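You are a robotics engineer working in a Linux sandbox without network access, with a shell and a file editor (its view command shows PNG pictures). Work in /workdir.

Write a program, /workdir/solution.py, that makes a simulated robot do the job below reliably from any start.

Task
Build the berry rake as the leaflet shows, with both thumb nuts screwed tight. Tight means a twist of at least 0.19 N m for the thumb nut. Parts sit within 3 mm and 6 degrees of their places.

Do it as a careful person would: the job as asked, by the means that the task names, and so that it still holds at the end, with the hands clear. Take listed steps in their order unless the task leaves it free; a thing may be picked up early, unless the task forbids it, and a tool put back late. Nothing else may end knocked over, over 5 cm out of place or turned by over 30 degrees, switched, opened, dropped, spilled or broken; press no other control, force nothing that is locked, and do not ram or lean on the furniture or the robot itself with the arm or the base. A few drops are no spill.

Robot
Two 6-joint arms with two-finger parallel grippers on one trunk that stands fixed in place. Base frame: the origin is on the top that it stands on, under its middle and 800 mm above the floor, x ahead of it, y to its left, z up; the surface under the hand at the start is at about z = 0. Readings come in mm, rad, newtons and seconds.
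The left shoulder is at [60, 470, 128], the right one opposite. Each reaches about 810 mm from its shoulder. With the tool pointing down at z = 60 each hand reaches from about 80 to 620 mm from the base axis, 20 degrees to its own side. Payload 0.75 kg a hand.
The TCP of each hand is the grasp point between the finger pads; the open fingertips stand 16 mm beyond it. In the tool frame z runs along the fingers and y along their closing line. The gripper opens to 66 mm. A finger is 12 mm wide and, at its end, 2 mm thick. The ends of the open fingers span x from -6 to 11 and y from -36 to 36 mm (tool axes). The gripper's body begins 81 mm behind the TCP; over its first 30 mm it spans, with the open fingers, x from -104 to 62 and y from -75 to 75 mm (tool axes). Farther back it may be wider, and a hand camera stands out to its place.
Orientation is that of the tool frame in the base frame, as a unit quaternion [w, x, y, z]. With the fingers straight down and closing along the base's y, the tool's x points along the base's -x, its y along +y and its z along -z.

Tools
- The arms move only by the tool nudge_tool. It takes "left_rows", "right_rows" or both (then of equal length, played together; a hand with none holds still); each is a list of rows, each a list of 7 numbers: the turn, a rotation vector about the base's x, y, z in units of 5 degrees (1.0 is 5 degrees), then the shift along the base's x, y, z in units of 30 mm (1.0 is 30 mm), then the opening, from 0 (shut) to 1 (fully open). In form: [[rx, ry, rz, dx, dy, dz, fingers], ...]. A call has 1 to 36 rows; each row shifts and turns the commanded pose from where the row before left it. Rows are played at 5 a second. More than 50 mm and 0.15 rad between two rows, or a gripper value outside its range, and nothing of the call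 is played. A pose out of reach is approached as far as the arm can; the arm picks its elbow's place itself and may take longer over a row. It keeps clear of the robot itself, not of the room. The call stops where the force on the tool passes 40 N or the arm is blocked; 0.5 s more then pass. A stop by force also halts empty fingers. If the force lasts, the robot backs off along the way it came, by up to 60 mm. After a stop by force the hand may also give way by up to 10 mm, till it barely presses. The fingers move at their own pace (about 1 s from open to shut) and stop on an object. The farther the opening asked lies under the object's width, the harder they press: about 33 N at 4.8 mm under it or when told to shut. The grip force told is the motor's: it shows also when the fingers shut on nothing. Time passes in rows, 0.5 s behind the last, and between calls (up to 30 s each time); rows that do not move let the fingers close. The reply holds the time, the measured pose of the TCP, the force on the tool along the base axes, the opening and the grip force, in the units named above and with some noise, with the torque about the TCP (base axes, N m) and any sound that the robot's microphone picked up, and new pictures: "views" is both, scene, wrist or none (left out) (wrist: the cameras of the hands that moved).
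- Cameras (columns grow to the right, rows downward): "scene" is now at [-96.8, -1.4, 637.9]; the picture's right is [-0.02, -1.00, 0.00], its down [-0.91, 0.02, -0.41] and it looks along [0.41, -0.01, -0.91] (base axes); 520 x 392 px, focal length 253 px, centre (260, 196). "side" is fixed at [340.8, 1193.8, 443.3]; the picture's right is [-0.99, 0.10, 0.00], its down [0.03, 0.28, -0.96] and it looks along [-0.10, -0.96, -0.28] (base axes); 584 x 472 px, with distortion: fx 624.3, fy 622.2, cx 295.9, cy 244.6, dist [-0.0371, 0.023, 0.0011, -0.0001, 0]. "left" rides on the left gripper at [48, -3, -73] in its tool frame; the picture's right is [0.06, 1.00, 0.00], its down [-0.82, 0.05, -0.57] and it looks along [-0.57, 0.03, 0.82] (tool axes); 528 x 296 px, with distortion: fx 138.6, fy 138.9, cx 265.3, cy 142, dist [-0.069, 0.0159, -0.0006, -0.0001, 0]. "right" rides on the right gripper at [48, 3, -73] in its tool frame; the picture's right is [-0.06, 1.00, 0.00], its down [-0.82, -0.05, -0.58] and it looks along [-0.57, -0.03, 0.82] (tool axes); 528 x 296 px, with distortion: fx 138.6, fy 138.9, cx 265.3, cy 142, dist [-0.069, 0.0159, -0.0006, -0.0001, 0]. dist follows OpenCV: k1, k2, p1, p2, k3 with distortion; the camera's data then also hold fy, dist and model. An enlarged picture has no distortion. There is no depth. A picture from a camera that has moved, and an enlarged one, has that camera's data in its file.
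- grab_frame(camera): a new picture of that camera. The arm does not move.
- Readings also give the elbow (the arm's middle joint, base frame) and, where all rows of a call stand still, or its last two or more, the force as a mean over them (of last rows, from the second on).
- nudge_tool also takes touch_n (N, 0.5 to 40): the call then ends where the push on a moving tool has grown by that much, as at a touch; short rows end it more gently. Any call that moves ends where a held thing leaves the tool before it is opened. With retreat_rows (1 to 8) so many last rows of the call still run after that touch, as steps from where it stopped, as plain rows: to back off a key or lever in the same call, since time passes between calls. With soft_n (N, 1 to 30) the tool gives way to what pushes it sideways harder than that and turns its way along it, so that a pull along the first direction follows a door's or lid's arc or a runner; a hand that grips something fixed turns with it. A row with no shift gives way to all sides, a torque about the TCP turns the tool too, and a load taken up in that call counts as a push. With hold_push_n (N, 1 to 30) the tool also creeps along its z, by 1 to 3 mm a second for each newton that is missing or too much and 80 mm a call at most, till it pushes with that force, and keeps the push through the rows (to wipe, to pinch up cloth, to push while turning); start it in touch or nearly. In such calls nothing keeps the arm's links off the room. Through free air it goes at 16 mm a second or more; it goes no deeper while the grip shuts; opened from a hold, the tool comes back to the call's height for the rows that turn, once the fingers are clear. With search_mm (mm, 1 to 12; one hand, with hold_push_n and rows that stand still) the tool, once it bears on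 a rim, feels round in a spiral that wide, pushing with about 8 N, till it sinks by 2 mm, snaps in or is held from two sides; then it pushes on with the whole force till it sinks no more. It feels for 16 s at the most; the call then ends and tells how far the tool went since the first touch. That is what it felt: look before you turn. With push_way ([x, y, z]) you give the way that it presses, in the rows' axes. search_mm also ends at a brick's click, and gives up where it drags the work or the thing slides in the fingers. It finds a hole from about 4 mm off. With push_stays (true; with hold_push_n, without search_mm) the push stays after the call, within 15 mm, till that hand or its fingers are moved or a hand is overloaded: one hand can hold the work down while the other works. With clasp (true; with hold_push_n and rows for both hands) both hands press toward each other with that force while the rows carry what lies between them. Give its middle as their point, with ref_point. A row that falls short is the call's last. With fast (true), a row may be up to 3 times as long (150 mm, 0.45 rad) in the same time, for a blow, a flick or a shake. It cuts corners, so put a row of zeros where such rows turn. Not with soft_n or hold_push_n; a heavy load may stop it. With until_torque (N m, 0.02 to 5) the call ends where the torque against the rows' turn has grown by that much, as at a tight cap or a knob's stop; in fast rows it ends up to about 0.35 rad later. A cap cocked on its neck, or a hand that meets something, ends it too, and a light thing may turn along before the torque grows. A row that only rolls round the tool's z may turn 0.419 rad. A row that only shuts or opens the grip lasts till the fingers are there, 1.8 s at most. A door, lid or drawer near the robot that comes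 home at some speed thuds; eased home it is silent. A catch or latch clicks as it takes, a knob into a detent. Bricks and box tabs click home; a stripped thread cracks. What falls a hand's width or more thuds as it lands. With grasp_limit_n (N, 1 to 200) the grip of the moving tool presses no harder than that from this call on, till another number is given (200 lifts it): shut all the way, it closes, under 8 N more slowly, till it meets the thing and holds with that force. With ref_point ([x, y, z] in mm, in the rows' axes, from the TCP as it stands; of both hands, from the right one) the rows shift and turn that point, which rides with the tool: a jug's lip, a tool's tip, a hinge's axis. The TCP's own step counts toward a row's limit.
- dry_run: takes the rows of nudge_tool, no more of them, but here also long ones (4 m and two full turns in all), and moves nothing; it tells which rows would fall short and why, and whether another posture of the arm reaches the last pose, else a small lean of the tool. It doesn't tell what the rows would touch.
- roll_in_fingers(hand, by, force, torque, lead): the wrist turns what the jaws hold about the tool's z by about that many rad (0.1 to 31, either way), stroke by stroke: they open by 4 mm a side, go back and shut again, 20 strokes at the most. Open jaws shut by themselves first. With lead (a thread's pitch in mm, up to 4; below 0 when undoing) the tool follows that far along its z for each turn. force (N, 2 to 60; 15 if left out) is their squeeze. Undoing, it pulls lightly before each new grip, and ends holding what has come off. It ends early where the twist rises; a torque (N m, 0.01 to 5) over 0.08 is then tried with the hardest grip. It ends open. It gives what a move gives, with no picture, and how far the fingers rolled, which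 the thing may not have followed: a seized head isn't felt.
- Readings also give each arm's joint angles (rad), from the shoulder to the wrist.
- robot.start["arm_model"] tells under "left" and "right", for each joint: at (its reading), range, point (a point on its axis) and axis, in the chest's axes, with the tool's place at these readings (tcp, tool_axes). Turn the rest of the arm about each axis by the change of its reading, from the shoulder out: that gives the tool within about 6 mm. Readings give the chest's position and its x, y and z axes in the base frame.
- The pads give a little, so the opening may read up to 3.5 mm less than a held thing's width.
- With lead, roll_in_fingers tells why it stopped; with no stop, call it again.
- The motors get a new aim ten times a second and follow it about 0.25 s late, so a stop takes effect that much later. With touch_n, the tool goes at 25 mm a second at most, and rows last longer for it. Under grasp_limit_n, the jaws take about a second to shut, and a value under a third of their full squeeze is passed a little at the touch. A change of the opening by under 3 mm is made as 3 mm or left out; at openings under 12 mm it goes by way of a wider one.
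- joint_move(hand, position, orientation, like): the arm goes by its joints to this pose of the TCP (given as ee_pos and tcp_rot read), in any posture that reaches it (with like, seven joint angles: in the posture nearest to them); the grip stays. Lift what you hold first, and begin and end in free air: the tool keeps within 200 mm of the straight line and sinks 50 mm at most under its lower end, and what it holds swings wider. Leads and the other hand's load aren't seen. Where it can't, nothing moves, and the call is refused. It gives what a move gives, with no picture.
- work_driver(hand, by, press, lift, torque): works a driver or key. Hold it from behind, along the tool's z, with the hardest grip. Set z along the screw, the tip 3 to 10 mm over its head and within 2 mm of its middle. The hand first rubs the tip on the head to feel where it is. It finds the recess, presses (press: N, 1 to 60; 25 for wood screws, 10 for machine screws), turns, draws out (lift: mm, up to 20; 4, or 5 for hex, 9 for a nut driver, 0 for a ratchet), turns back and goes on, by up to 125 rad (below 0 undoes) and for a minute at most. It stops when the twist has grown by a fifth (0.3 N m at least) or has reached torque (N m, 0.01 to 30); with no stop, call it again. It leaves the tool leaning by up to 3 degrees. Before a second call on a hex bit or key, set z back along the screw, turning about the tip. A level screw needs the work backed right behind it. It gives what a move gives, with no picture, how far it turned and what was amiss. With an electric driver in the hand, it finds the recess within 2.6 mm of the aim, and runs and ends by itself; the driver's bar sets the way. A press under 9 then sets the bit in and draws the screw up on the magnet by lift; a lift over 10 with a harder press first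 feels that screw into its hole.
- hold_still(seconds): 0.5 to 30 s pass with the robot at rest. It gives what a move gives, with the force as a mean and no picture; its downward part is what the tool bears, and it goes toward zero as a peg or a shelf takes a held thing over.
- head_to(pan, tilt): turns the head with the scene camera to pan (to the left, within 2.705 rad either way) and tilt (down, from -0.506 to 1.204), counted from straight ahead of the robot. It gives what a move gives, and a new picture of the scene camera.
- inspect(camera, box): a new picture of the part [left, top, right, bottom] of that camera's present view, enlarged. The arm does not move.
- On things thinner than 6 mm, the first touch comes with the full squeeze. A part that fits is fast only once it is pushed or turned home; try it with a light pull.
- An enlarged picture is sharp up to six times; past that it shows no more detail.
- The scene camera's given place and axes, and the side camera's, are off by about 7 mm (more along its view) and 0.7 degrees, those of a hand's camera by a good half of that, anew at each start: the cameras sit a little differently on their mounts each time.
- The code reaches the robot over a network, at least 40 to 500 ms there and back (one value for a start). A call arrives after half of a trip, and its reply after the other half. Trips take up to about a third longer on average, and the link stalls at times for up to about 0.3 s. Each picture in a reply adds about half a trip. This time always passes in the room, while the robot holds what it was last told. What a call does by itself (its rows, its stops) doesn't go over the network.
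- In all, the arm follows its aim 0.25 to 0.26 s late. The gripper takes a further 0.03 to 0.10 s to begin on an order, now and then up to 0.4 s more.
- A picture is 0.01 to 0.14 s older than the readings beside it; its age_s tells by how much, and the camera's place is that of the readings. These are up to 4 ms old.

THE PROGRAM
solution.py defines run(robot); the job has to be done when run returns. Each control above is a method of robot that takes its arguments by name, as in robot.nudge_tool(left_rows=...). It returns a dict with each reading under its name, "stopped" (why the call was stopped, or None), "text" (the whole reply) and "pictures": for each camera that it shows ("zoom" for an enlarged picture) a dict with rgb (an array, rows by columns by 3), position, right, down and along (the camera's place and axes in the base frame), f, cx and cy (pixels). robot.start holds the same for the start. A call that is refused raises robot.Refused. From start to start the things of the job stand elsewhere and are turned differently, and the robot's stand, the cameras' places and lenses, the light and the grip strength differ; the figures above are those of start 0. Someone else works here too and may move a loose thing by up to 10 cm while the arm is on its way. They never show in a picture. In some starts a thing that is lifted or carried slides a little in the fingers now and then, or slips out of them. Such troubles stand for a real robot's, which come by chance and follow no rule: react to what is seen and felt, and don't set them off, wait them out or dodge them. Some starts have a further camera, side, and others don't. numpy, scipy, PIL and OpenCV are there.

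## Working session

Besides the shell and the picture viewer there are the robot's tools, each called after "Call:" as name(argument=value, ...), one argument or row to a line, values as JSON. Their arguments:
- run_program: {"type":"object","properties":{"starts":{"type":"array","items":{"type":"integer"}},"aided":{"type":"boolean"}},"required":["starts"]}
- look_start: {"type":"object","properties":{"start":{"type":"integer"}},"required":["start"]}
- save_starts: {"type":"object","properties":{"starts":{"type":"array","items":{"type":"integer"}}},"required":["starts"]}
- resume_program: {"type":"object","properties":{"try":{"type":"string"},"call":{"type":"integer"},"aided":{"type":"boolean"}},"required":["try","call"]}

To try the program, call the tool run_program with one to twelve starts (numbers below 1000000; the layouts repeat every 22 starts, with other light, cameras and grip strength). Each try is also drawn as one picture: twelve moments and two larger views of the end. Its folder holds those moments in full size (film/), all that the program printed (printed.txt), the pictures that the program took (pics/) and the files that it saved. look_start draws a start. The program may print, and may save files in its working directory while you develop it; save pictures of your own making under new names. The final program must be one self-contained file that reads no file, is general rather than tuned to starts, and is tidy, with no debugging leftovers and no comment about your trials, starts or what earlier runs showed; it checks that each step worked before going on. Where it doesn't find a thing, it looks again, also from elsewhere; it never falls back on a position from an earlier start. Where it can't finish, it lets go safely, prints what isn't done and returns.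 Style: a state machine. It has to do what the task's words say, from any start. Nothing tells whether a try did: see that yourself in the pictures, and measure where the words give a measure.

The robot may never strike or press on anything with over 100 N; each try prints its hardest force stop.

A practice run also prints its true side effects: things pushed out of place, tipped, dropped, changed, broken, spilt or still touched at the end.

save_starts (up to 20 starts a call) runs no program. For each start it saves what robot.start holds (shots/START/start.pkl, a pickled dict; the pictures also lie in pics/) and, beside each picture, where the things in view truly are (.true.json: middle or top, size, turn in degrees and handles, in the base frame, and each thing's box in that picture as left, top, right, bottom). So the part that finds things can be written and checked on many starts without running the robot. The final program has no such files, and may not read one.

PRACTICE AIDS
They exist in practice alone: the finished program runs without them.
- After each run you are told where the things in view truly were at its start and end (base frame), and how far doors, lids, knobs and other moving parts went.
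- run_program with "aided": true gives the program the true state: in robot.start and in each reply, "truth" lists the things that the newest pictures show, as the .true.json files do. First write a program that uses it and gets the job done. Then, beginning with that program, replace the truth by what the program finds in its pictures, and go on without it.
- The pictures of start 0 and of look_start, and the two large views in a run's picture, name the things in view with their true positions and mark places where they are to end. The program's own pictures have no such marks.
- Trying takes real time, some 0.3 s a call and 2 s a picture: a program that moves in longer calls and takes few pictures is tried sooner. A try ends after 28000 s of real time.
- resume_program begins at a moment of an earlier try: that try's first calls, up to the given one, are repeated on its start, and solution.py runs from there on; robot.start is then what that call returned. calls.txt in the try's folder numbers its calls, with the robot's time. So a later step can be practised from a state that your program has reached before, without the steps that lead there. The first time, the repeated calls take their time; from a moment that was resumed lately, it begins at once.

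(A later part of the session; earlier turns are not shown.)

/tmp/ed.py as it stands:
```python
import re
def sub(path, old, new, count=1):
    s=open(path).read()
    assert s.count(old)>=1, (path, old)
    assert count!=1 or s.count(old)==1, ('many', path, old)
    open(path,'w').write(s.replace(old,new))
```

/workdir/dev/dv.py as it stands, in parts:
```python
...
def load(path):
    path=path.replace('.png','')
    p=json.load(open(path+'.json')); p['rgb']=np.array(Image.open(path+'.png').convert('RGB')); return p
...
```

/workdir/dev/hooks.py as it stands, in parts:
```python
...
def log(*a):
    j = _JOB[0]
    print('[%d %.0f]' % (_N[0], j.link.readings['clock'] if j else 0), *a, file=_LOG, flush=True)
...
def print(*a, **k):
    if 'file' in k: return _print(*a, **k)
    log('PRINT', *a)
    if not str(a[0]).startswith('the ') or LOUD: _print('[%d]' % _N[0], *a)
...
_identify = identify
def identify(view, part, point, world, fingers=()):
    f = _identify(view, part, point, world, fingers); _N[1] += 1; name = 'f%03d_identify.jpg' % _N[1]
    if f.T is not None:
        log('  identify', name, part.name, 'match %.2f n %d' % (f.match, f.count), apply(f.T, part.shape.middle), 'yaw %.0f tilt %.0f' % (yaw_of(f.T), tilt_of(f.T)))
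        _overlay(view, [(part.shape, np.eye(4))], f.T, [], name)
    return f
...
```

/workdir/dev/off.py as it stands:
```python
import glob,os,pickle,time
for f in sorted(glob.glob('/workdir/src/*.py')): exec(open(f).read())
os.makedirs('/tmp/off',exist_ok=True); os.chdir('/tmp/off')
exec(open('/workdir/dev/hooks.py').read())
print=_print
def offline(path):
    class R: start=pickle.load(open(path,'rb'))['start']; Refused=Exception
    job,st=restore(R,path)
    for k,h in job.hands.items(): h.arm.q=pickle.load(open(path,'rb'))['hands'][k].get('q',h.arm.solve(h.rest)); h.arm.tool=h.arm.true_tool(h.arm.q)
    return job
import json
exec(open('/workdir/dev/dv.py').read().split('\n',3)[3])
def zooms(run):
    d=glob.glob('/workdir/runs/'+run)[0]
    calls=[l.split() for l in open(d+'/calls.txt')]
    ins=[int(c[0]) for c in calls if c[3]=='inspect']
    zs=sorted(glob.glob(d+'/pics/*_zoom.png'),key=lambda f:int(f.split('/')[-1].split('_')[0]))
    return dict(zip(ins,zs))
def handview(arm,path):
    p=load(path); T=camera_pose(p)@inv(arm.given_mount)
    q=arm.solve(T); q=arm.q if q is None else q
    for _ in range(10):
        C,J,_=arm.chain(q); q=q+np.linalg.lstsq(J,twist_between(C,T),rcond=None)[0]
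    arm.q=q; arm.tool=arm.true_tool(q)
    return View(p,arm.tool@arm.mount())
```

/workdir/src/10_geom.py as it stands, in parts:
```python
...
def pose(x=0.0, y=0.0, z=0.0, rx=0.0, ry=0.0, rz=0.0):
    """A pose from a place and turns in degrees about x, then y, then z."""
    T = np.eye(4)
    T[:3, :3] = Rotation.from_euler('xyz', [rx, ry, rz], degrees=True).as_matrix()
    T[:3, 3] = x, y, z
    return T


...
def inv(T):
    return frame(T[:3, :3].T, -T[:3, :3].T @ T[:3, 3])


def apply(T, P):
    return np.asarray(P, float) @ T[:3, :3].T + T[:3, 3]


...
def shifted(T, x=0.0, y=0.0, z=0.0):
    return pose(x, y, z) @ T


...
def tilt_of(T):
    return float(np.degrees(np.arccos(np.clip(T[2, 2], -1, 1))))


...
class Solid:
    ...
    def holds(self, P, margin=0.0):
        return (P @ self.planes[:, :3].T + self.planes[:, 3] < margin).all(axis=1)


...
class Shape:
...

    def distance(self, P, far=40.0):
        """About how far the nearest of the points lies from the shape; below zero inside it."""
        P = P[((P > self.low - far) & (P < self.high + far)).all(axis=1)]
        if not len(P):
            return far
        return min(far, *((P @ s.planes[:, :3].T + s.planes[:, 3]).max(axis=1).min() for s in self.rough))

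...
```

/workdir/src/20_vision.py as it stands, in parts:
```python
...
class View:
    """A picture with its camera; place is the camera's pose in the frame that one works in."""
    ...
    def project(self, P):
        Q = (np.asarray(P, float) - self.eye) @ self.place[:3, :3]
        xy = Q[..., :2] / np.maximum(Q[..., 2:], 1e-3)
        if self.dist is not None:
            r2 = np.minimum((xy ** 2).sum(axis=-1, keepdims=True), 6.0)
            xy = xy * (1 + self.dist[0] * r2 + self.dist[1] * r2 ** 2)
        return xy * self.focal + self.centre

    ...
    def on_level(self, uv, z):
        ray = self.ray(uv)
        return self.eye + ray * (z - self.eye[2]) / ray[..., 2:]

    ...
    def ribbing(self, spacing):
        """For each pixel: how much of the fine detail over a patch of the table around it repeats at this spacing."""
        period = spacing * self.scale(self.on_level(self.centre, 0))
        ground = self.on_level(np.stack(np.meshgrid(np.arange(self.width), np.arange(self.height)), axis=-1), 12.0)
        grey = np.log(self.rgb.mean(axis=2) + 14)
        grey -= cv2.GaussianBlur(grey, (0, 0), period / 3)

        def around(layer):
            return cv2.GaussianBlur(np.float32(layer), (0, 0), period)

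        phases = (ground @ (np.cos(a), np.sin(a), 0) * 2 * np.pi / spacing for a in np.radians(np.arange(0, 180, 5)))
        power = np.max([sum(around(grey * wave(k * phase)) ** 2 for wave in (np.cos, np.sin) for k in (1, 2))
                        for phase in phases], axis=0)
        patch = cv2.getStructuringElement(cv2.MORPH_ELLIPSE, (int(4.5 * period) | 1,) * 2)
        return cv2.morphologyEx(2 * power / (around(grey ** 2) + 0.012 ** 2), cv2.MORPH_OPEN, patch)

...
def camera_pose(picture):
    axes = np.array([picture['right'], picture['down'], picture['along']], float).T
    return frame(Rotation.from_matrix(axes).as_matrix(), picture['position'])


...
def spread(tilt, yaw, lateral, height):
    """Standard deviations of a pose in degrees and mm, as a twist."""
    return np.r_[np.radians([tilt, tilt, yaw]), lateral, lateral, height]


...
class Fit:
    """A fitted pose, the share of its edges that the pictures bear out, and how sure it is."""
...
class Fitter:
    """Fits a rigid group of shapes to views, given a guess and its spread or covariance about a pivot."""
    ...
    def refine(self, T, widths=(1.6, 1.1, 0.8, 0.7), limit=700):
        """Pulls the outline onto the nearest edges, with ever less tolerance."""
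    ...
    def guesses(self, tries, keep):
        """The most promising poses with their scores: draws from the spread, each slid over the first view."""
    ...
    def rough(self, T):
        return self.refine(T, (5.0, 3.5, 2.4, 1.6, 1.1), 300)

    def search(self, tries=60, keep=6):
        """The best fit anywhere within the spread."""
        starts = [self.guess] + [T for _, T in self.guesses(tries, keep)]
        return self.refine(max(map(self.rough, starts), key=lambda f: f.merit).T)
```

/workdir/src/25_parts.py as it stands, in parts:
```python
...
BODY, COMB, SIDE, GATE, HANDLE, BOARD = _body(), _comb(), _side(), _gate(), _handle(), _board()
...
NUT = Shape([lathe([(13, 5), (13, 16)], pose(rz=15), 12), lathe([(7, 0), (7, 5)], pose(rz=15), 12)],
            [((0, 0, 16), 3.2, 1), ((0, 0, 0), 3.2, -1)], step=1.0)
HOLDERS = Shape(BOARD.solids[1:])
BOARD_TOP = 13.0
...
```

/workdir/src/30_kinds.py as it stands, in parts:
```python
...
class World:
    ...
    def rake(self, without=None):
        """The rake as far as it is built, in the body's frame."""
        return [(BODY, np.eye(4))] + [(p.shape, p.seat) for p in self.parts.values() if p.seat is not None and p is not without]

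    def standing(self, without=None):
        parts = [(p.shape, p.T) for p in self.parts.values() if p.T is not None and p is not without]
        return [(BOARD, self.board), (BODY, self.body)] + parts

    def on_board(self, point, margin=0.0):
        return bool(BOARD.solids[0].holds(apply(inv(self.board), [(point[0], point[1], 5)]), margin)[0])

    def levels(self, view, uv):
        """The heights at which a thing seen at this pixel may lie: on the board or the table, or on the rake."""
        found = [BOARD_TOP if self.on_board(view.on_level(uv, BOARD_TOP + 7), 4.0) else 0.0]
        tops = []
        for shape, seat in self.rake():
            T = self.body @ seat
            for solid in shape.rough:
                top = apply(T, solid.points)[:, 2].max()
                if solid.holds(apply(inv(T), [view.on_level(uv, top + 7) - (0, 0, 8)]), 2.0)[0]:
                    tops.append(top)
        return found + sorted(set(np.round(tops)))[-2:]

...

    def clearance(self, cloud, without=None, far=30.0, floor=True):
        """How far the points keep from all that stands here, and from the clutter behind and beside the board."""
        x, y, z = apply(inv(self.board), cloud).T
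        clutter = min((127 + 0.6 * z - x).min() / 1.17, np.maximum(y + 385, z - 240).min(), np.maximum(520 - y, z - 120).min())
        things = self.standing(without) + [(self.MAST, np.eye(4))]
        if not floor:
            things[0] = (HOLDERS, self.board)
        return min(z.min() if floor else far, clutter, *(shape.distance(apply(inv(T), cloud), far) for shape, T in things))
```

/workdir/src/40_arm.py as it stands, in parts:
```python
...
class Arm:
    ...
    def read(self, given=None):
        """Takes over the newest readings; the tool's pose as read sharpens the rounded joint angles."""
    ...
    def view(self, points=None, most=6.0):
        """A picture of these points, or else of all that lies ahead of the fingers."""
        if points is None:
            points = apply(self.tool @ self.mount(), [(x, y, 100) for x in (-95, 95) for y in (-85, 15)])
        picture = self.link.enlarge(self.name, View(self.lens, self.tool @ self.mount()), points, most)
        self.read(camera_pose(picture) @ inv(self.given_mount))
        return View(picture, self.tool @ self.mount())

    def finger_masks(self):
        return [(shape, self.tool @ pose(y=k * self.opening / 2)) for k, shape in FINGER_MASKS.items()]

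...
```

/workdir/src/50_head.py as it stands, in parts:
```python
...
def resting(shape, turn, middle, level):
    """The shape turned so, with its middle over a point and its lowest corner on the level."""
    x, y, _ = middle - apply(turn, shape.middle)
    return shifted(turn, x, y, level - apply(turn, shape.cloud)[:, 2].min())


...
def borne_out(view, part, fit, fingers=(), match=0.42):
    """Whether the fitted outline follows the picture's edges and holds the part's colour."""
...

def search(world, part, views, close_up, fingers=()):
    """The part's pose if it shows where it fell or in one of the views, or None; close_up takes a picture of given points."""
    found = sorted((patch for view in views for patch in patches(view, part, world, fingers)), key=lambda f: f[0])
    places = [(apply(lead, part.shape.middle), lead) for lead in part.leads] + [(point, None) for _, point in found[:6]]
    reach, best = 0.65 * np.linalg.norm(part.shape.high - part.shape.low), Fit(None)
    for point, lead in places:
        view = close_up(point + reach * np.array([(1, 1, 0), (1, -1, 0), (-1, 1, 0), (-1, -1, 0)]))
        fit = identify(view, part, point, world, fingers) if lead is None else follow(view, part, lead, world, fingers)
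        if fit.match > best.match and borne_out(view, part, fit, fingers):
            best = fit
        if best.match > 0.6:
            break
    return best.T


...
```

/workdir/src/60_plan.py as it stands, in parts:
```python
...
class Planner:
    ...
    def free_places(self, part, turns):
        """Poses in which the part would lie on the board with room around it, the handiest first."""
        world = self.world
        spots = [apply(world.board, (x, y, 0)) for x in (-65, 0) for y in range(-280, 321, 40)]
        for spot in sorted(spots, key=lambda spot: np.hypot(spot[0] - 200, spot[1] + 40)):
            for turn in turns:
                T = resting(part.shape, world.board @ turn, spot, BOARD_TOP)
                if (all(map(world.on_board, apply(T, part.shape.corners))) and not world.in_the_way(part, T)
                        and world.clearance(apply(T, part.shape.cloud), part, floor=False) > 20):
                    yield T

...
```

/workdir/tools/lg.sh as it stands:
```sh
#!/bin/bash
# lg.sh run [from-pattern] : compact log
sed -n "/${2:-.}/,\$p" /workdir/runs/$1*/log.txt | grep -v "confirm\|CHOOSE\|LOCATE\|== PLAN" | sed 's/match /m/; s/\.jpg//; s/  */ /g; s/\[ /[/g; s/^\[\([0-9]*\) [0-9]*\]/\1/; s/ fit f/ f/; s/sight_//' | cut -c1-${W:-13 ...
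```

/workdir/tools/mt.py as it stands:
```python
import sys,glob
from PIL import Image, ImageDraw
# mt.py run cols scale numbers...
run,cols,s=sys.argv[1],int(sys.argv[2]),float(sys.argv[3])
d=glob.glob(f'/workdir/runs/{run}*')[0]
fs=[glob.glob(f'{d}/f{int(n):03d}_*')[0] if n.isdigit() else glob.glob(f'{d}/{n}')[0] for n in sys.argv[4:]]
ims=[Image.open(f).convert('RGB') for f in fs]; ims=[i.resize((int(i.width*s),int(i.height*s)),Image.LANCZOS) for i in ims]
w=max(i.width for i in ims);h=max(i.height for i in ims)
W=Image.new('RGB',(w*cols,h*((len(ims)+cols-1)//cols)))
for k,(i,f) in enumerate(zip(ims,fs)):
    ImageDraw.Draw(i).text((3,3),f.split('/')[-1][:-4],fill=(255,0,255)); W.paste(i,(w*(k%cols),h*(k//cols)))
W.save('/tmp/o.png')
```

View /tmp/o.png

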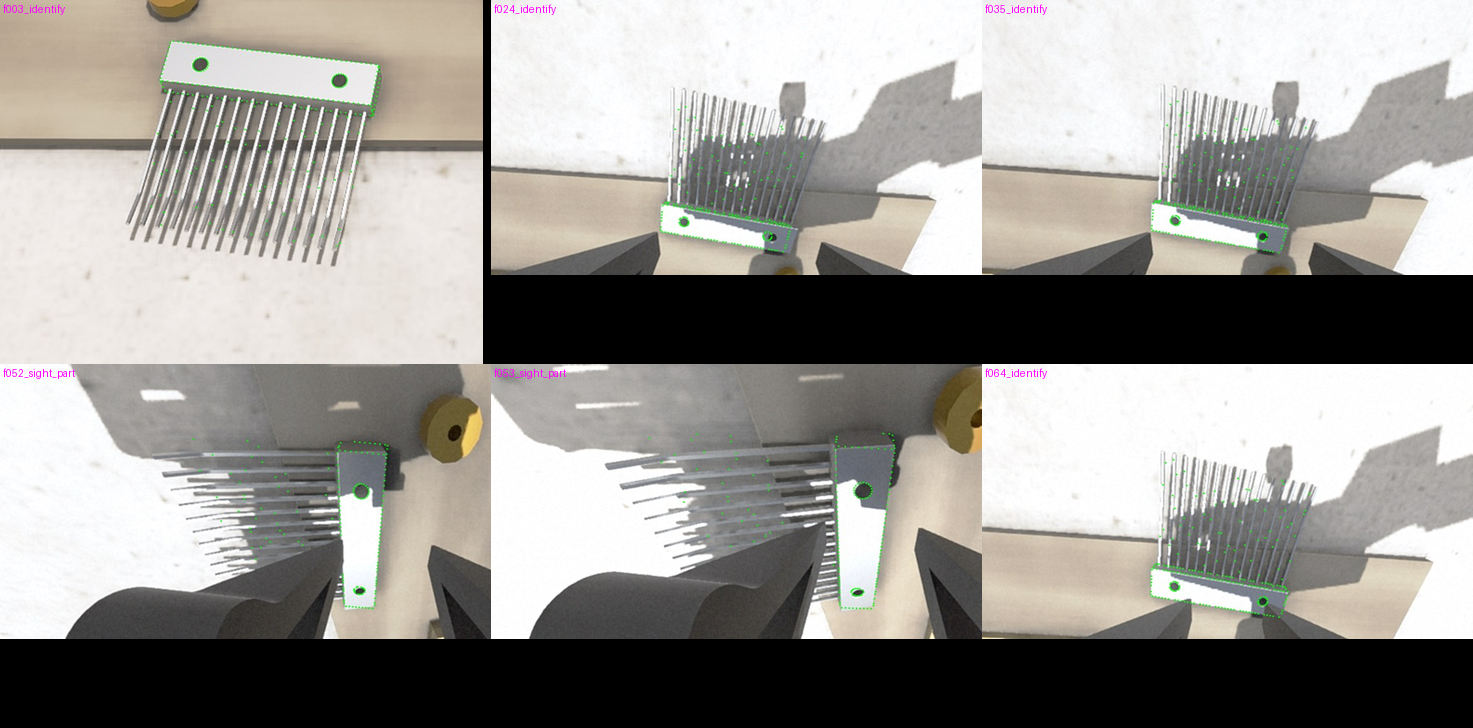

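```bash
cd /workdir && ls runs/025_start52/pics | head -5; tools/lg.sh 025_start52 | awk '$1+0<=160' | grep -v "calibrate\|fingers" | cut -c1-150 | head -50; for s in 48:452 57:821 59:568; do tools/lg.sh 025_start${s%:*} | awk -v n=${s#*:} '$1+0>=n-3 && $1+0<=n+14' | cut -c1-140; done
```

```text
000_left.json
000_left.png
000_right.json
000_right.png
000_scene.json
0 == SURVEY 
7 f001_find_board m0.49 n 596 [-0.09 -0.1 0.28 3.42 3.48 1.14]
7 f002_find_board m0.54 n 1715 [-0.29 -0.19 -0.05 -0.13 0.21 0.19]
10 identify f003_identify comb m0.42 n 280 [235.26 24.09 20.76] yaw -154 tilt 18
11 identify f004_identify comb m0.13 n 261 [210.12 -332.75 9.65] yaw -180 tilt 2
12 identify f005_identify comb m0.18 n 279 [74.77 -568.02 7.9 ] yaw -7 tilt 10
13 identify f006_identify comb m0.15 n 265 [162.71 -185.9 5.16] yaw 1 tilt 4
14 identify f007_identify comb m0.46 n 73 [332.71 -174.05 20.11] yaw -87 tilt 7
15 identify f008_identify comb m0.55 n 101 [328.96 -111.54 23.41] yaw 90 tilt 2
18 identify f009_identify first nut m0.65 n 70 [287.62 171.64 19.74] yaw 1 tilt 1
21 identify f010_identify second nut m0.75 n 70 [265.18 264.96 6.69] yaw 3 tilt 1
21 == CALIBRATE 
83 identify f029_identify comb m0.41 n 280 [235.27 23.96 20.81] yaw -154 tilt 17
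84 identify f030_identify comb m0.14 n 259 [208.17 -332.45 9.77] yaw 180 tilt 4
85 identify f031_identify comb m0.15 n 271 [162.25 -186.07 5.38] yaw 0 tilt 3
86 identify f032_identify comb m0.45 n 65 [331.71 -173.58 19.86] yaw -88 tilt 6
87 identify f033_identify comb m0.56 n 112 [327.66 -111.26 25.64] yaw 90 tilt 2
87 == PICK comb right cost 5.8 lean 0 yaw -180 ->[287.85 -142.02 23. ]
90 f034_part m0.37 n 148 [-1.34 -2.75 0.28 -0.26 -0.62 -1.36]
90 PRINT pick: the comb is not where it was
90 == RECOVER 
94 f035_near m0.58 n 914 [0.05 -0.06 0.03 -0.04 -0.02 0.07]
94 body [331.3 -141.9 13. ] yaw 0.2 tilt 0.0
100 identify f039_identify comb m0.41 n 280 [235.21 23.98 20.92] yaw -154 tilt 17
101 identify f040_identify comb m0.13 n 258 [208.75 -331.15 8.84] yaw -179 tilt 4
102 identify f041_identify comb m0.16 n 266 [162.39 -186.4 5.09] yaw 0 tilt 3
103 identify f042_identify comb m0.44 n 69 [332.78 -174.2 19.77] yaw -88 tilt 6
103 == SCOUT 
108 identify f043_identify comb m0.14 n 245 [300.24 8.42 22.88] yaw 1 tilt 9
113 identify f044_identify comb m0.30 n 135 [370.44 -218.65 21.95] yaw 1 tilt 9
118 identify f045_identify comb m0.43 n 158 [399.22 -132.97 13.91] yaw -4 tilt 11
119 identify f046_identify comb m0.22 n 95 [396.63 -298.85 5.7 ] yaw 88 tilt 6
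120 identify f047_identify comb m0.46 n 162 [396.17 -136.68 20.35] yaw -1 tilt 9
121 identify f048_identify comb m0.47 n 130 [371.66 -297.27 20.85] yaw 1 tilt 12
121 PRINT plan: no grip serves for the comb
121 == RECOVER 
125 f049_near m0.57 n 952 [0.05 -0.06 0.01 -0.01 0. 0.08]
125 body [331.3 -141.9 13. ] yaw 0.3 tilt 0.0
131 identify f053_identify comb m0.42 n 280 [235.41 24.33 20.45] yaw -154 tilt 18
132 identify f054_identify comb m0.14 n 256 [208.53 -326.7 8.86] yaw -180 tilt 4
133 identify f055_identify comb m0.16 n 268 [162.11 -192.64 5.83] yaw 1 tilt 3
134 identify f056_identify comb m0.48 n 53 [333.43 -174.44 20.38] yaw -87 tilt 8
135 identify f057_identify comb m0.50 n 46 [330.64 -112.28 19.89] yaw 91 tilt 5
135 == SCOUT 
139 identify f058_identify comb m0.10 n 190 [316.21 51.01 24.73] yaw 9 tilt 12
144 identify f059_identify comb m0.38 n 160 [401.37 -113.07 9.41] yaw 3 tilt 12
145 identify f060_identify comb m0.31 n 271 [405.86 -140.96 95.07] yaw -180 tilt 8
150 identify f061_identify comb m0.26 n 117 [407.06 -108.42 3.31] yaw 17 tilt 3
151 identify f062_identify comb m0.26 n 53 [403.51 -126.92 19.87] yaw -42 tilt 3
156 identify f063_identify comb m0.57 n 246 [238.71 14.65 19.79] yaw -161 tilt 1
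450 == PICK first nut left cost 6.4 lean 0 yaw -27 ->[229.04 65.36 13. ]
452 f109_part m0.08 n 127 [-0.37 -0.44 1.01 1.38 -1.96 -1.39]
452 PRINT pick: the first nut is not where it was
452 == RECOVER 
456 f110_near m0.57 n 589 [0.19 -0.25 0.18 0.2 0.07 -0.08]
456 body [318.2 -53.1 13. ] yaw 1.0 tilt 0.0
461 identify f113_identify first nut m0.71 n 66 [336.7 215.35 20.01] yaw 2 tilt 1
461 == PICK first nut left cost 6.2 lean 0 yaw -58 ->[229.04 65.36 13. ]
464 f114_part m0.71 n 127 [0.7 0.3 11.34 -0.88 -0.83 1.45]
464 == PICK first nut left cost 4.7 lean 0 yaw -137 ->[229.04 65.36 13. ]
818 == PICK second nut left cost 6.7 lean 0 yaw -93 ->[228.7 -38. 13. ]
821 f164_part m0.08 n 130 [-0.14 -0.65 2.17 4.84 -1.99 1.9 ]
821 PRINT pick: the second nut is not where it was
821 == RECOVER 
825 f165_near m0.58 n 612 [-0.2 0.24 -0.27 0.43 -0.59 -0.73]
825 body [345.3 -177.5 13. ] yaw -8.9 tilt 0.0
829 identify f167_identify second nut m0.81 n 73 [196.92 191.82 6.57] yaw -0 tilt 0
829 == PICK second nut left cost 6.4 lean 0 yaw -150 ->[228.7 -38. 13. ]
832 f168_part m0.77 n 129 [-0.15 0.03 0.7 -0.98 1.37 1.08]
834 f169_part m0.76 n 149 [0.2 -0.05 -0.05 0.39 0.36 -0.06]
835 grip 33.5 -> 34.0 force 0
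565 == PICK first nut left cost 5.6 lean 0 yaw -32 ->[236.97 64.94 13. ]
568 f148_part m0.06 n 129 [1.42 -1.11 -2.04 -4.98 -4.39 -0.28]
568 PRINT pick: the first nut is not where it was
568 == RECOVER 
572 f149_near m0.56 n 594 [0.01 -0.13 0.13 -0.11 0.32 0.02]
572 body [328. -54.1 13. ] yaw -0.2 tilt 0.0
577 identify f152_identify first nut m0.80 n 87 [324.9 260.35 20.48] yaw 0 tilt 0
577 == PICK first nut left cost 5.5 lean 0 yaw -30 ->[236.97 64.94 13. ]
580 f153_part m0.69 n 130 [0.01 -0.02 -0.55 -0.18 -0.45 1.53]
582 f154_part m0.71 n 149 [0.16 -0. -0.13 -0.5 0.07 -0.43]
```

```bash
cd /workdir && python3 tools/mt.py 025_start52 3 0.62 3 8 43 45 63 58
```

```text
(no output)
```

View /tmp/o.png

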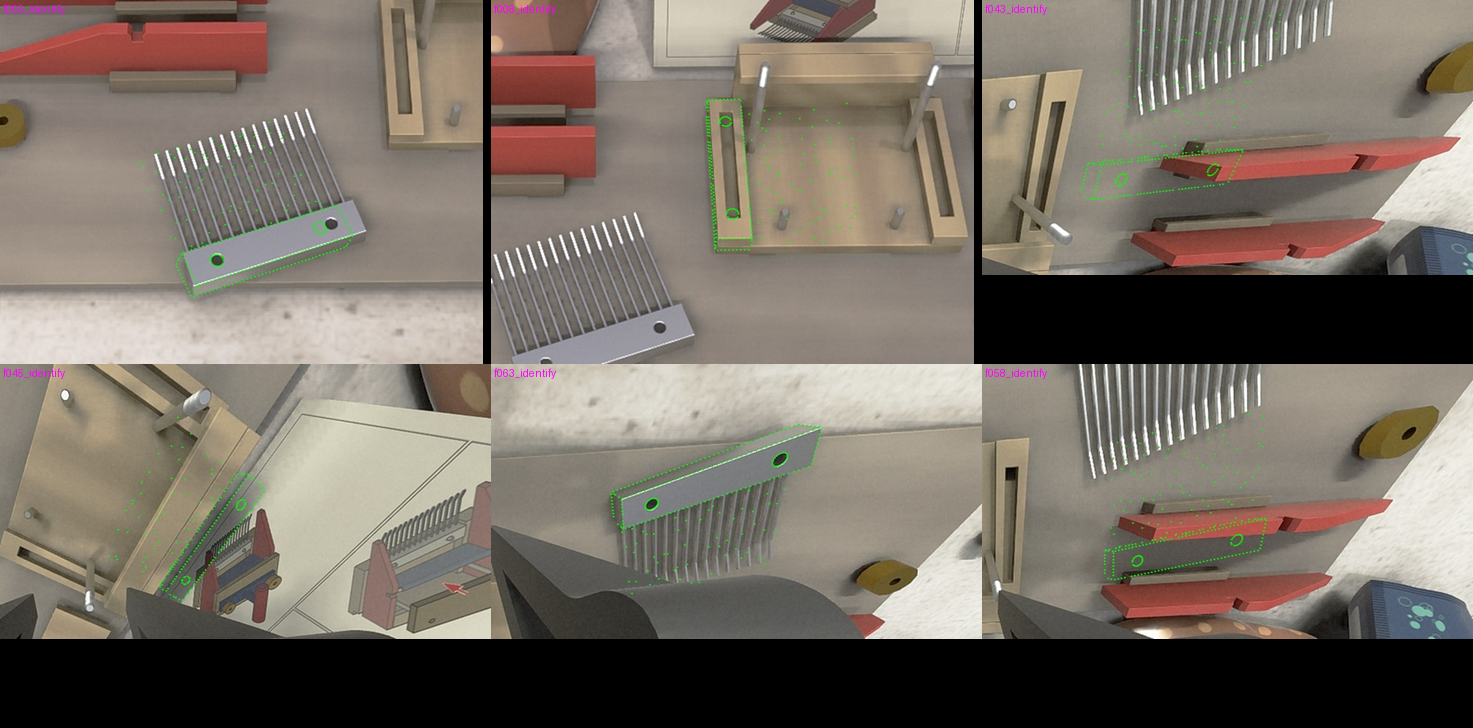

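```bash
cd /workdir && cat dev/dv.py && ls shots/12 shots/12/pics 2>/dev/null | head -20; python3 -c "
import json,glob
f=glob.glob('/workdir/shots/12/**/*scene*.true.json',recursive=True)[0]; d=json.load(open(f)); print(type(d)); t=d if isinstance(d,list) else d['things']; print([x for x in t if 'comb' in x['name'] or 'nut' in x['name']])"; ls runs | grep -c start; ls runs/0[12]*/log.txt | wc -l
```

```text
import json,glob,pickle,time,sys,os
from PIL import Image
for f in sorted(glob.glob('/workdir/src/[1-5]*.py')): exec(open(f).read())
def load(path):
    path=path.replace('.png','')
    p=json.load(open(path+'.json')); p['rgb']=np.array(Image.open(path+'.png').convert('RGB')); return p
def overlay(view,items,occ=(),s=2,gamma=0.7):
    im=(255*(view.rgb/255)**gamma).astype(np.uint8); im=cv2.resize(im,None,fx=s,fy=s,interpolation=cv2.INTER_CUBIC)
    for n,(g,T) in enumerate(items):
        g=[(g,np.eye(4))] if isinstance(g,Shape) else g
        others=[(sh,TT@pl) for m,(gg,TT) in enumerate(items) if m!=n for sh,pl in ([(gg,np.eye(4))] if isinstance(gg,Shape) else gg)]
        o=Outline(view,g,T,list(occ)+others,5000)
        for u,v in o.at(T)[1]:
            cv2.circle(im,(int(((u+.5)*s-.5)*16),int(((v+.5)*s-.5)*16)),14,[(0,255,0),(0,255,255),(255,0,255)][n%3],-1,cv2.LINE_AA,4)
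    return im
def tile(ims,cols,out='/tmp/o.png'):
    w=max(i.shape[1] for i in ims);h=max(i.shape[0] for i in ims)
    W=np.zeros((h*((len(ims)+cols-1)//cols),w*cols,3),np.uint8)
    for k,i in enumerate(ims): W[h*(k//cols):h*(k//cols)+i.shape[0],w*(k%cols):w*(k%cols)+i.shape[1]]=i
    Image.fromarray(W).save(out)
def tw(t): return np.r_[np.degrees(t[:3]),t[3:]].round(2)
np.set_printoptions(suppress=True,linewidth=200,precision=2)
shots/12:
pics
start.pkl

shots/12/pics:
000_left.json
000_left.png
000_left.true.json
000_right.json
000_right.png
000_right.true.json
000_scene.json
000_scene.png
000_scene.true.json
000_side.json
000_side.png
000_side.true.json
<class 'dict'>
[{'name': 'steel comb', 'centre': [139.0, -89.0, 14.0], 'size': [106.0, 92.0, 14.0], 'yaw': -7.0, 'tilt': 8, 'foot_top_z': [-1.0, 28.0], 'box': [203, 233, 245, 278]}, {'name': 'thumb nut', 'centre': [316.0, 110.0, 8.0], 'size': [26.0, 26.0, 16.0], 'yaw': 120.0, 'tilt': 0, 'foot_top_z': [0.0, 16.0], 'box': [135, 241, 145, 250]}, {'name': 'thumb nut', 'centre': [282.0, 5.0, 21.0], 'size': [26.0, 26.0, 16.0], 'yaw': 144.0, 'tilt': 0, 'foot_top_z': [13.0, 29.0], 'box': [170, 229, 179, 238]}]
58
46
```

```bash
cd /workdir && cat > /tmp/e3.py <<'EOF'
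exec(open('/tmp/ed.py').read())
G,V,P,K,A,H,L,D,J=['/workdir/src/'+n+'.py' for n in '10_geom 20_vision 25_parts 30_kinds 40_arm 50_head 60_plan 70_hand 80_job'.split()]
s=open(K).read(); a=s.index('    def clearance(')
s=s[:a]+'''    def over_ground(self, cloud):
        """How far the points keep over the board and the table."""
        x, y, z = apply(inv(self.board), cloud).T
        return (z - BOARD_TOP * ((np.abs(x) < BOARD.high[0] - 2) & (np.abs(y) < BOARD.high[1] - 2))).min()

    def room(self, cloud, without=None):
        """How far the points keep from the holders, the rake and the parts; below zero where they reach into one."""
        things = [(HOLDERS, self.board)] + self.standing(without)[1:]
        return min(shape.distance(apply(inv(T), cloud)) for shape, T in things)

    def clearance(self, cloud, without=None):
        """How far the points keep from all that stands here, and from the clutter behind and beside the board."""
        local = apply(inv(self.board), cloud)
        x, y, z = local.T
        clutter = min((127 + 0.6 * z - x).min() / 1.17, np.maximum(y + 385, z - 240).min(), np.maximum(520 - y, z - 120).min())
        return min(z.min(), clutter, BOARD.distance(local), self.MAST.distance(cloud), self.room(cloud, without))
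'''
open(K,'w').write(s)
sub(G,'def distance(self, P, far=40.0)','def distance(self, P, far=30.0)')
sub(L,'world.clearance(apply(T, part.shape.cloud), part, floor=False) > 20','world.room(apply(T, part.shape.cloud), part) > 20')
sub(K,'''    def levels(self, view, uv):
        """The heights at which a thing seen at this pixel may lie: on the board or the table, or on the rake."""
        found = [BOARD_TOP if self.on_board(view.on_level(uv, BOARD_TOP + 7), 4.0) else 0.0]
''','''    def levels(self, view, uv, radius):
        """The heights at which a thing of that radius, seen at this pixel, may lie: on the board, the table or the rake."""
        found = list({BOARD_TOP * self.on_board(view.on_level(uv, BOARD_TOP + 7), margin) for margin in (radius, -radius)})
''')
s=open(H).read(); a=s.index('def identify('); b=s.index('def search(world')
s=s[:a]+'''def likeliest(view, part, world, attempts):
    """The best of several rough fits, each with its fitter, once they are set on the ground where nothing else bears them."""
    shape, fits = part.shape, []
    for fit, fitter in sorted(attempts, key=lambda attempt: -attempt[0].merit):
        if len(fits) < 8 and view.holds(shape, fit.T):
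            cloud, middle = apply(fit.T, shape.cloud), apply(fit.T, shape.middle)
            gap, ray = world.over_ground(cloud), middle - view.eye
            slide = ray * gap / -ray[2] if gap < 0 or world.room(cloud, part) > 4 else np.zeros(3)
            guess = shifted(fitter.guess, *(middle + slide - apply(fitter.guess, shape.middle)))
            fitter = Fitter([view], shape, guess, spread(9, 9, 6, 1.0), fitter.occluders, middle + slide)
            fits.append(fitter.refine(fitter.rough(shifted(fit.T, *slide)).T))
    clouds = (apply(fit.T, shape.cloud) for fit in fits)
    possible = [fit for fit, cloud in zip(fits, clouds) if min(world.over_ground(cloud), world.room(cloud, part)) > -2.8]
    return max(possible, key=lambda fit: fit.merit, default=Fit(None))


def identify(view, part, point, world, fingers=()):
    """Fits a part that shows near the point in any of the ways that it can lie."""
    shape, others = part.shape, world.standing(part)[1:] + list(fingers)
    uv, size, flat, leaning = view.project(point), np.linalg.norm(shape.high - shape.low), [], []
    for level in world.levels(view, uv, size / 2):
        for rx, ry in part.kind.rests:
            for yaw in range(0, 360 if shape is not NUT or ry % 180 else 1, 20 if shape is not NUT else 30):
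                turn = pose(rx=rx, ry=ry, rz=yaw)
                middle = view.on_level(uv, apply(resting(shape, turn, point, level), shape.middle)[2])
                for chances, sigma in ((flat, spread(1, 9, size / 10, 1)), (leaning, spread(8, 9, size / 10, 5))):
                    fitter = Fitter([view], shape, resting(shape, turn, middle, level), sigma, others, middle)
                    chances += [(score, T, fitter) for score, T in fitter.guesses(10, 1)]
    best = [chance for chances in (flat, leaning) for chance in sorted(chances, key=lambda c: -c[0])[:12]]
    return likeliest(view, part, world, [(fitter.rough(T), fitter) for _, T, fitter in best])


def follow(view, part, lead, world, fingers=()):
    """Fits a part that fell at a pose and may have slid or tipped from there."""
    others, middle = world.standing(part) + list(fingers), apply(lead, part.shape.middle)
    attempts = []
    for sigma, tries, keep in ((spread(1, 3, 4, 1), 30, 3), (spread(3, 14, 18, 3), 150, 6), (spread(14, 14, 18, 10), 400, 14)):
        fitter = Fitter([view], part.shape, lead, sigma, others, middle)
        attempts += [(fitter.rough(T), fitter) for _, T in fitter.guesses(tries, keep)]
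    return likeliest(view, part, world, attempts)


'''+s[b:]
open(H,'w').write(s)
EOF
python3 /tmp/e3.py && cat > dev/t_ident.py <<'EOF'
import sys,re
exec(open('/workdir/dev/off.py').read())
identify=_identify
def truth(start):
    k=start%22
    if k>19: return None
    d=json.load(open('/workdir/shots/%d/pics/000_scene.true.json'%k)); t=d['things']
    b=[x for x in t if x['name']=='rake parts board'][0]['centre']
    return [(x['name'].split()[-1],np.array(x['centre'])-(b[0],b[1],0),x['yaw'],x['tilt']) for x in t if x['name'] in('steel comb','thumb nut')]
pat,which,mod=sys.argv[1],sys.argv[2],int(sys.argv[3])
for i,d in enumerate(sorted(glob.glob('/workdir/runs/'+pat))):
    if i%2!=mod and mod<2: continue
    if not os.path.exists(d+'/log.txt'): continue
    sts=sorted(glob.glob(d+'/state_*.pkl'),key=lambda f:int(f.split('_')[-1][:-4]))
    if not sts: continue
    job=offline(sts[0]); Z=zooms(os.path.basename(d)); w=job.world
    for p in ('comb','first nut','second nut'): w.parts[p].T=None
    tr=truth(int(d.split('start')[-1])); seen=set()
    for l in open(d+'/log.txt'):
        if 'CALIBRATE' in l: break
        m=re.match(r'\[(\d+) \d+\]\s+identify \S+ (.*) match (\S+) n (\d+)',l)
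        if not m or which not in m[2]: continue
        p=load(Z[int(m[1])]); v=View(p,camera_pose(p)@job.head.correction); part=w.parts[m[2]]
        t=time.time(); f=identify(v,part,v.on_level(v.centre,20),w)
        if f.T is None: print(d[-11:],m[1],m[2],'was',m[3],'None'); continue
        c=apply(inv(w.board)@f.T,part.shape.middle)
        e=tr and min([(np.linalg.norm(c-x[1]),(c-x[1]).round(1),x[3]) for x in tr if x[0] in m[2]],key=lambda e:e[0],default=None)
        print(d[-11:],m[1],m[2],'was',m[3],'now %.2f n %d tilt %.0f'%(f.match,f.count,tilt_of(f.T)),e and e[1:],borne_out(v,part,f),'%.0fs'%(time.time()-t),flush=True)
EOF
(python3 dev/t_ident.py '02[2-5]*' comb 0 > /tmp/a0 2>&1 & python3 dev/t_ident.py '02[2-5]*' comb 1 > /tmp/a1 2>&1; wait); cat /tmp/a0 /tmp/a1 | sed 's/array//; s/  */ /g'
```

```text
024_start44 10 comb was 0.64 None
024_start46 10 comb was 0.64 now 0.27 n 240 tilt 4 (([ 21. , -21.1, 0.3]), 0) False 2s
024_start49 10 comb was 0.73 None
024_start51 10 comb was 0.61 None
Traceback (most recent call last):
 File "/workdir/dev/t_ident.py", line 18, in <module>
 tr=truth(int(d.split('start')[-1])); seen=set()
 File "/workdir/dev/t_ident.py", line 8, in truth
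 b=[x for x in t if x['name']=='rake parts board'][0]['centre']
 ~~~~~~~~~~~~~~~~~~~~~~~~~~~~~~~~~~~~~~~~~~~~~~~^^^
IndexError: list index out of range
Traceback (most recent call last):
 File "/workdir/dev/t_ident.py", line 18, in <module>
 tr=truth(int(d.split('start')[-1])); seen=set()
 File "/workdir/dev/t_ident.py", line 8, in truth
 b=[x for x in t if x['name']=='rake parts board'][0]['centre']
 ~~~~~~~~~~~~~~~~~~~~~~~~~~~~~~~~~~~~~~~~~~~~~~~^^^
IndexError: list index out of range
```

```bash
cd /workdir && sed -i "s/    b=\[x for x in t if x\['name'\]=='rake parts board'\]\[0\]\['centre'\]/    b=(298,{2:-105}.get(k,-55 if k in (0,3,4,6,14,15) else -155 if k in (5,7,8,17,18) else -205 if k in (9,13) else -255))/" dev/t_ident.py && cat > /tmp/t.py <<'EOF'
exec(open('/workdir/dev/off.py').read())
d='/workdir/runs/024_start44'
sts=sorted(glob.glob(d+'/state_*.pkl'),key=lambda f:int(f.split('_')[-1][:-4]))
job=offline(sts[0]); Z=zooms(os.path.basename(d)); w=job.world
print(list(Z.items())[:5]); print(open(d+'/calls.txt').read()[:700])
p=load(Z[10]); v=View(p,camera_pose(p)@job.head.correction); part=w.parts['comb']
print(part.middle(), v.on_level(v.centre,20), w.levels(v,v.centre,70))
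EOF
python3 /tmp/t.py | cut -c1-300
```

```text
[(6, '/workdir/runs/024_start44/pics/007_zoom.png'), (7, '/workdir/runs/024_start44/pics/008_zoom.png'), (8, '/workdir/runs/024_start44/pics/009_zoom.png'), (9, '/workdir/runs/024_start44/pics/010_zoom.png'), (10, '/workdir/runs/024_start44/pics/011_zoom.png')]
1 1.5 s nudge_tool
2 4.6 s nudge_tool
3 6.2 s nudge_tool
4 9.3 s nudge_tool
5 10.7 s head_to
6 11.5 s inspect
7 11.9 s inspect
8 13.5 s inspect
9 13.9 s inspect
10 15.6 s inspect
11 16.9 s inspect
12 17.4 s inspect
13 17.8 s inspect
14 18.7 s inspect
15 19.1 s inspect
16 19.6 s inspect
17 20.5 s inspect
18 24.3 s nudge_tool
19 25.5 s nudge_tool
20 26.6 s nudge_tool
21 26.9 s inspect
22 30.9 s nudge_tool
23 32.2 s nudge_tool
24 33.2 s nudge_tool
25 33.5 s inspect
26 36.5 s nudge_tool
27 37.8 s nudge_tool
28 38.8 s nudge_tool
29 39.1 s inspect
30 42.7 s nudge_tool
31 43.7 s nudge_tool
32 44.0 s inspect
33 48.8 s nudge_tool
34 50.1 s nudge_tool
35 51.1 s nudge_tool
36 51.4 s inspect
37 54.9 s n
[225.39 171.57  20.44] [318.59  -1.83  20.  ] [0.0, 13.0, np.float64(23.0)]
```

```bash
cd /workdir && cat runs/024_start44/pics/011_zoom.json | tr -d ' \n' | cut -c1-400; echo; sed -i 's/v.on_level(v.centre,20)/v.on_level((v.width\/2,v.height\/2),20)/' dev/t_ident.py; (python3 dev/t_ident.py '02[2-5]*' comb 0 > /tmp/a0 2>&1 & python3 dev/t_ident.py '02[2-5]*' comb 1 > /tmp/a1 2>&1; wait); cat /tmp/a0 /tmp/a1 | sed 's/array//; s/  */ /g'
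```

```text
{"position":[-86.0,-0.1,647.8],"right":[-0.0013,-1.0,0.0],"down":[-0.8422,0.0011,-0.5392],"along":[0.5392,-0.0007,-0.8422],"f":1422.5,"cx":640.0,"cy":12.2,"age_s":0.036}

024_start44 10 comb was 0.64 now 0.64 n 274 tilt 1 (([-0.6, 0.4, 0.9]), 0) True 2s
024_start46 10 comb was 0.64 now 0.65 n 259 tilt 1 (([-0.5, 0.3, 0.4]), 0) True 2s
024_start49 10 comb was 0.73 now 0.71 n 284 tilt 0 (([-0.4, 0.5, 0. ]), 0) True 2s
024_start51 10 comb was 0.61 now 0.61 n 244 tilt 0 (([-0.2, 0.5, 0. ]), 0) True 2s
024_start55 10 comb was 0.72 now 0.71 n 246 tilt 0 (([-0.3, -0. , 0.3]), 0) True 2s
024_start57 10 comb was 0.72 now 0.72 n 257 tilt 1 (([-0.2, -0.2, 0.4]), 0) True 2s
025_start45 10 comb was 0.69 now 0.69 n 258 tilt 1 (([-0.1, -0.1, -0.3]), 0) True 2s
025_start48 10 comb was 0.66 now 0.66 n 248 tilt 1 (([-0.3, 0.3, -0.2]), 0) True 2s
025_start52 10 comb was 0.42 now 0.64 n 270 tilt 1 (([0.2, 0.4, 0.7]), 0) True 2s
025_start52 11 comb was 0.13 now 0.22 n 198 tilt 6 (([ -50. , -318.7, 0.5]), 0) False 2s
025_start52 12 comb was 0.18 now 0.18 n 290 tilt 10 (([-168.3, -590.3, -3.7]), 0) False 1s
025_start52 13 comb was 0.15 now 0.15 n 269 tilt 3 (([ -82.7, -206.9, 0.1]), 0) False 2s
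025_start52 14 comb was 0.46 None
025_start52 15 comb was 0.55 now 0.31 n 254 tilt 2 (([ 85.8, -125.9, 9.9]), 0) False 2s
025_start54 10 comb was 0.78 now 0.79 n 249 tilt 0 (([ 0.2, -0.4, 0.1]), 0) True 2s
025_start56 10 comb was 0.72 now 0.71 n 244 tilt 9 (([-1. , 0.1, 1. ]), 8) True 2s
025_start58 10 comb was 0.65 now 0.65 n 279 tilt 1 (([-0.5, 0.2, -0. ]), 0) True 2s
024_start45 10 comb was 0.67 now 0.67 n 258 tilt 1 (([-0.1, -0. , -0.2]), 0) True 2s
024_start47 10 comb was 0.74 now 0.74 n 258 tilt 0 (([-0.3, 0.1, 0.3]), 0) True 2s
024_start50 10 comb was 0.71 now 0.71 n 277 tilt 11 (([-0. , 0. , 0.4]), 12) True 2s
024_start53 10 comb was 0.68 now 0.69 n 234 tilt 2 (([-0.4, -0.2, -0.7]), 0) True 2s
024_start56 10 comb was 0.72 now 0.71 n 244 tilt 9 (([-0.8, 0.1, 0.6]), 8) True 2s
024_start61 10 comb was 0.70 now 0.73 n 233 tilt 15 (([-0.8, -0.2, 2.2]), 14) True 2s
025_start47 10 comb was 0.74 now 0.74 n 258 tilt 1 (([-0.4, -0. , 0.7]), 0) True 2s
025_start50 10 comb was 0.70 now 0.70 n 277 tilt 11 (([-0. , 0. , 0.5]), 12) True 2s
025_start53 10 comb was 0.71 now 0.72 n 233 tilt 1 (([-0.4, -0.1, 0. ]), 0) True 2s
025_start55 10 comb was 0.72 now 0.72 n 246 tilt 0 (([-0.4, -0.1, 0.4]), 0) True 2s
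025_start57 10 comb was 0.71 now 0.72 n 257 tilt 1 (([-0.2, -0.2, 0.3]), 0) True 2s
025_start59 10 comb was 0.60 now 0.63 n 283 tilt 1 (([-0.3, 0.3, 1.2]), 0) True 2s
```

```bash
cd /workdir && sed -i 's/self.scale(self.on_level(self.centre, 0))/self.scale(self.on_level((self.width \/ 2, self.height \/ 2), 0))/' src/20_vision.py && (python3 dev/t_ident.py '02[2-5]*' nut 0 > /tmp/a0 2>&1 & python3 dev/t_ident.py '02[2-5]*' nut 1 > /tmp/a1 2>&1; wait); cat /tmp/a0 /tmp/a1 | sed 's/array//; s/  */ /g; s/_start/_/; s/first nut\|second nut//' | cut -c1-90
cat > /tmp/t.py <<'EOF'
exec(open('/workdir/dev/off.py').read())
for run,st,ns,arm in (('025_start59',None,(81,101,121,133,162,174),'left'),('025_start52',None,(156,),'right')):
    d='/workdir/runs/'+run
    sts=sorted(glob.glob(d+'/state_*.pkl'),key=lambda f:int(f.split('_')[-1][:-4]))
    job=offline(sts[0]); Z=zooms(run); w=job.world; part=w.parts['comb']; part.T=None; a=job.hands[arm].arm
    for n in ns:
        v=handview(a,Z[n]); f=_identify(v,part,v.on_level((v.width/2,v.height/2),20),w,a.finger_masks())
        print(run,n,f.T is not None and ('%.2f'%f.match,f.count,apply(f.T,part.shape.middle),'tilt %.0f'%tilt_of(f.T)))
EOF
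python3 /tmp/t.py
```

```text
024_44 13  was 0.86 now 0.74 n 82 tilt 0 (([ 0. , 0.1, -0. ]), 0) True 1s
024_44 16  was 0.87 now 0.89 n 81 tilt 0 (([ 0. , 0.3, -0. ]), 0) True 1s
024_46 13  was 0.74 now 0.72 n 86 tilt 1 (([0.3, 0.3, 0.1]), 0) True 1s
024_46 16  was 0.82 now 0.75 n 80 tilt 1 (([ 0.1, 0.3, -0. ]), 0) True 1s
024_49 13  was 0.78 now 0.76 n 94 tilt 40 (([-0.3, 0.3, -0.5]), 41) True 1s
024_49 16  was 0.77 now 0.76 n 96 tilt 0 (([-0.1, 0.1, 0.1]), 0) True 1s
024_51 13  was 0.71 now 0.65 n 76 tilt 1 (([0.1, 0.4, 0. ]), 0) True 1s
024_51 16  was 0.78 now 0.79 n 85 tilt 1 (([-0.2, 0.3, 0.1]), 0) True 1s
024_55 13  was 0.82 now 0.82 n 69 tilt 0 (([-0. , -0. , 0.2]), 0) True 1s
024_55 16  was 0.34 None
024_55 17  was 0.35 None
024_55 18  was 0.39 now 0.29 n 55 tilt 47 (([ 77.8, -102.9, 13.5]), 0) False 1s
024_55 19  was 0.38 None
024_57 13  was 0.82 now 0.78 n 79 tilt 2 (([ 0.6, -0.2, 0.1]), 0) True 1s
024_57 16  was 0.81 now 0.79 n 68 tilt 1 (([ 0.4, -0.1, -0. ]), 0) True 1s
025_45 13  was 0.75 now 0.75 n 77 tilt 1 (([ 0.2, -0.2, 0. ]), 0) True 1s
025_45 16  was 0.76 now 0.76 n 77 tilt 0 (([ 0.2, 0. , -0. ]), 0) True 1s
025_48 13  was 0.76 now 0.75 n 67 tilt 1 (([0.1, 0.2, 0.1]), 0) True 1s
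025_48 16  was 0.66 now 0.65 n 72 tilt 0 (([0.1, 0.2, 0.1]), 0) True 1s
025_52 18  was 0.65 now 0.65 n 70 tilt 1 (([ 0.2, 0.3, -0. ]), 0) True 1s
025_52 21  was 0.75 now 0.78 n 70 tilt 1 (([0.1, 0.5, 0.1]), 0) True 1s
025_54 13  was 0.70 now 0.70 n 67 tilt 0 (([0.2, 0. , 0. ]), 0) True 1s
025_54 16  was 0.73 now 0.73 n 66 tilt 0 (([0.2, 0. , 0.1]), 0) True 1s
025_56 13  was 0.68 now 0.68 n 70 tilt 1 (([ 0.1, 0.1, -0. ]), 0) True 1s
025_56 16  was 0.74 now 0.73 n 68 tilt 0 (([ 0.1, 0.4, -0. ]), 0) True 1s
025_58 13  was 0.81 now 0.81 n 85 tilt 1 (([-0. , 0.5, -0. ]), 0) True 1s
025_58 16  was 0.72 now 0.70 n 86 tilt 2 (([0. , 0.1, 0.2]), 0) True 1s
024_45 13  was 0.77 now 0.75 n 75 tilt 1 (([ 0.3, -0.1, 0. ]), 0) True 1s
024_45 16  was 0.80 now 0.76 n 77 tilt 0 (([0.3, 0.2, 0.1]), 0) True 1s
024_47 13  was 0.75 now 0.74 n 68 tilt 1 (([-0.1, 0.1, 0.1]), 0) True 1s
024_47 16  was 0.78 now 0.75 n 68 tilt 1 (([-0.2, 0.3, -0. ]), 0) True 1s
024_50 13  was 0.81 now 0.79 n 72 tilt 0 (([0.1, 0.4, 0. ]), 0) True 1s
024_50 16  was 0.83 now 0.75 n 68 tilt 0 (([0.1, 0.3, 0. ]), 0) True 1s
024_53 13  was 0.71 now 0.75 n 65 tilt 1 (([ 0.1, 0.2, -0. ]), 0) True 0s
024_53 16  was 0.69 now 0.70 n 70 tilt 90 (([-0.1, 0.6, -0.3]), 90) True 1s
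024_56 13  was 0.72 now 0.68 n 69 tilt 1 (([ 0. , 0.2, -0. ]), 0) True 1s
024_56 16  was 0.81 now 0.74 n 68 tilt 0 (([ 0.1, 0.5, -0. ]), 0) True 1s
024_61 13  was 0.75 now 0.77 n 66 tilt 1 (([ 0.2, -0. , 0. ]), 0) True 1s
024_61 16  was 0.77 now 0.72 n 68 tilt 1 (([-0. , 0.1, 0. ]), 0) True 1s
025_47 13  was 0.73 now 0.73 n 68 tilt 1 (([-0.1, 0.2, 0.1]), 0) True 1s
025_47 16  was 0.76 now 0.76 n 68 tilt 1 (([-0.2, 0.4, 0. ]), 0) True 1s
025_50 13  was 0.78 now 0.78 n 72 tilt 0 (([0.2, 0.4, 0. ]), 0) True 1s
025_50 16  was 0.75 now 0.75 n 68 tilt 0 (([0. , 0.3, 0.1]), 0) True 1s
025_53 13  was 0.75 now 0.75 n 65 tilt 1 (([-0. , 0.2, 0.1]), 0) True 1s
025_53 16  was 0.69 now 0.69 n 71 tilt 90 (([-0. , 0.6, -0.5]), 90) True 1s
025_55 13  was 0.72 now 0.72 n 75 tilt 1 (([ 0.2, -0.1, 0.1]), 0) True 1s
025_55 16  was 0.83 now 0.84 n 69 tilt 1 (([0. , 0. , 0.2]), 0) True 1s
025_57 13  was 0.79 now 0.79 n 79 tilt 2 (([ 0.6, -0.1, 0. ]), 0) True 1s
025_57 16  was 0.79 now 0.79 n 68 tilt 1 (([ 0.4, -0.2, 0.1]), 0) True 1s
025_59 13  was 0.80 now 0.80 n 88 tilt 0 (([-0.1, 0.2, 0.2]), 0) True 1s
025_59 16  was 0.84 now 0.84 n 87 tilt 0 (([-0. , 0.4, -0. ]), 0) True 1s
025_start59 81 ('0.59', 225, array([184.42, 136.18,  20.33]), 'tilt 2')
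025_start59 101 ('0.57', 220, array([185.18, 135.95,  17.06]), 'tilt 4')
025_start59 121 ('0.57', 217, array([185.31, 135.75,  16.87]), 'tilt 4')
025_start59 133 ('0.58', 225, array([184.18, 136.19,  20.52]), 'tilt 2')
025_start59 162 ('0.55', 222, array([186.73, 131.57,  20.08]), 'tilt 2')
025_start59 174 ('0.57', 219, array([186.51, 131.66,  20.53]), 'tilt 2')
025_start52 156 ('0.58', 238, array([238.49,  13.67,  20.96]), 'tilt 1')
```

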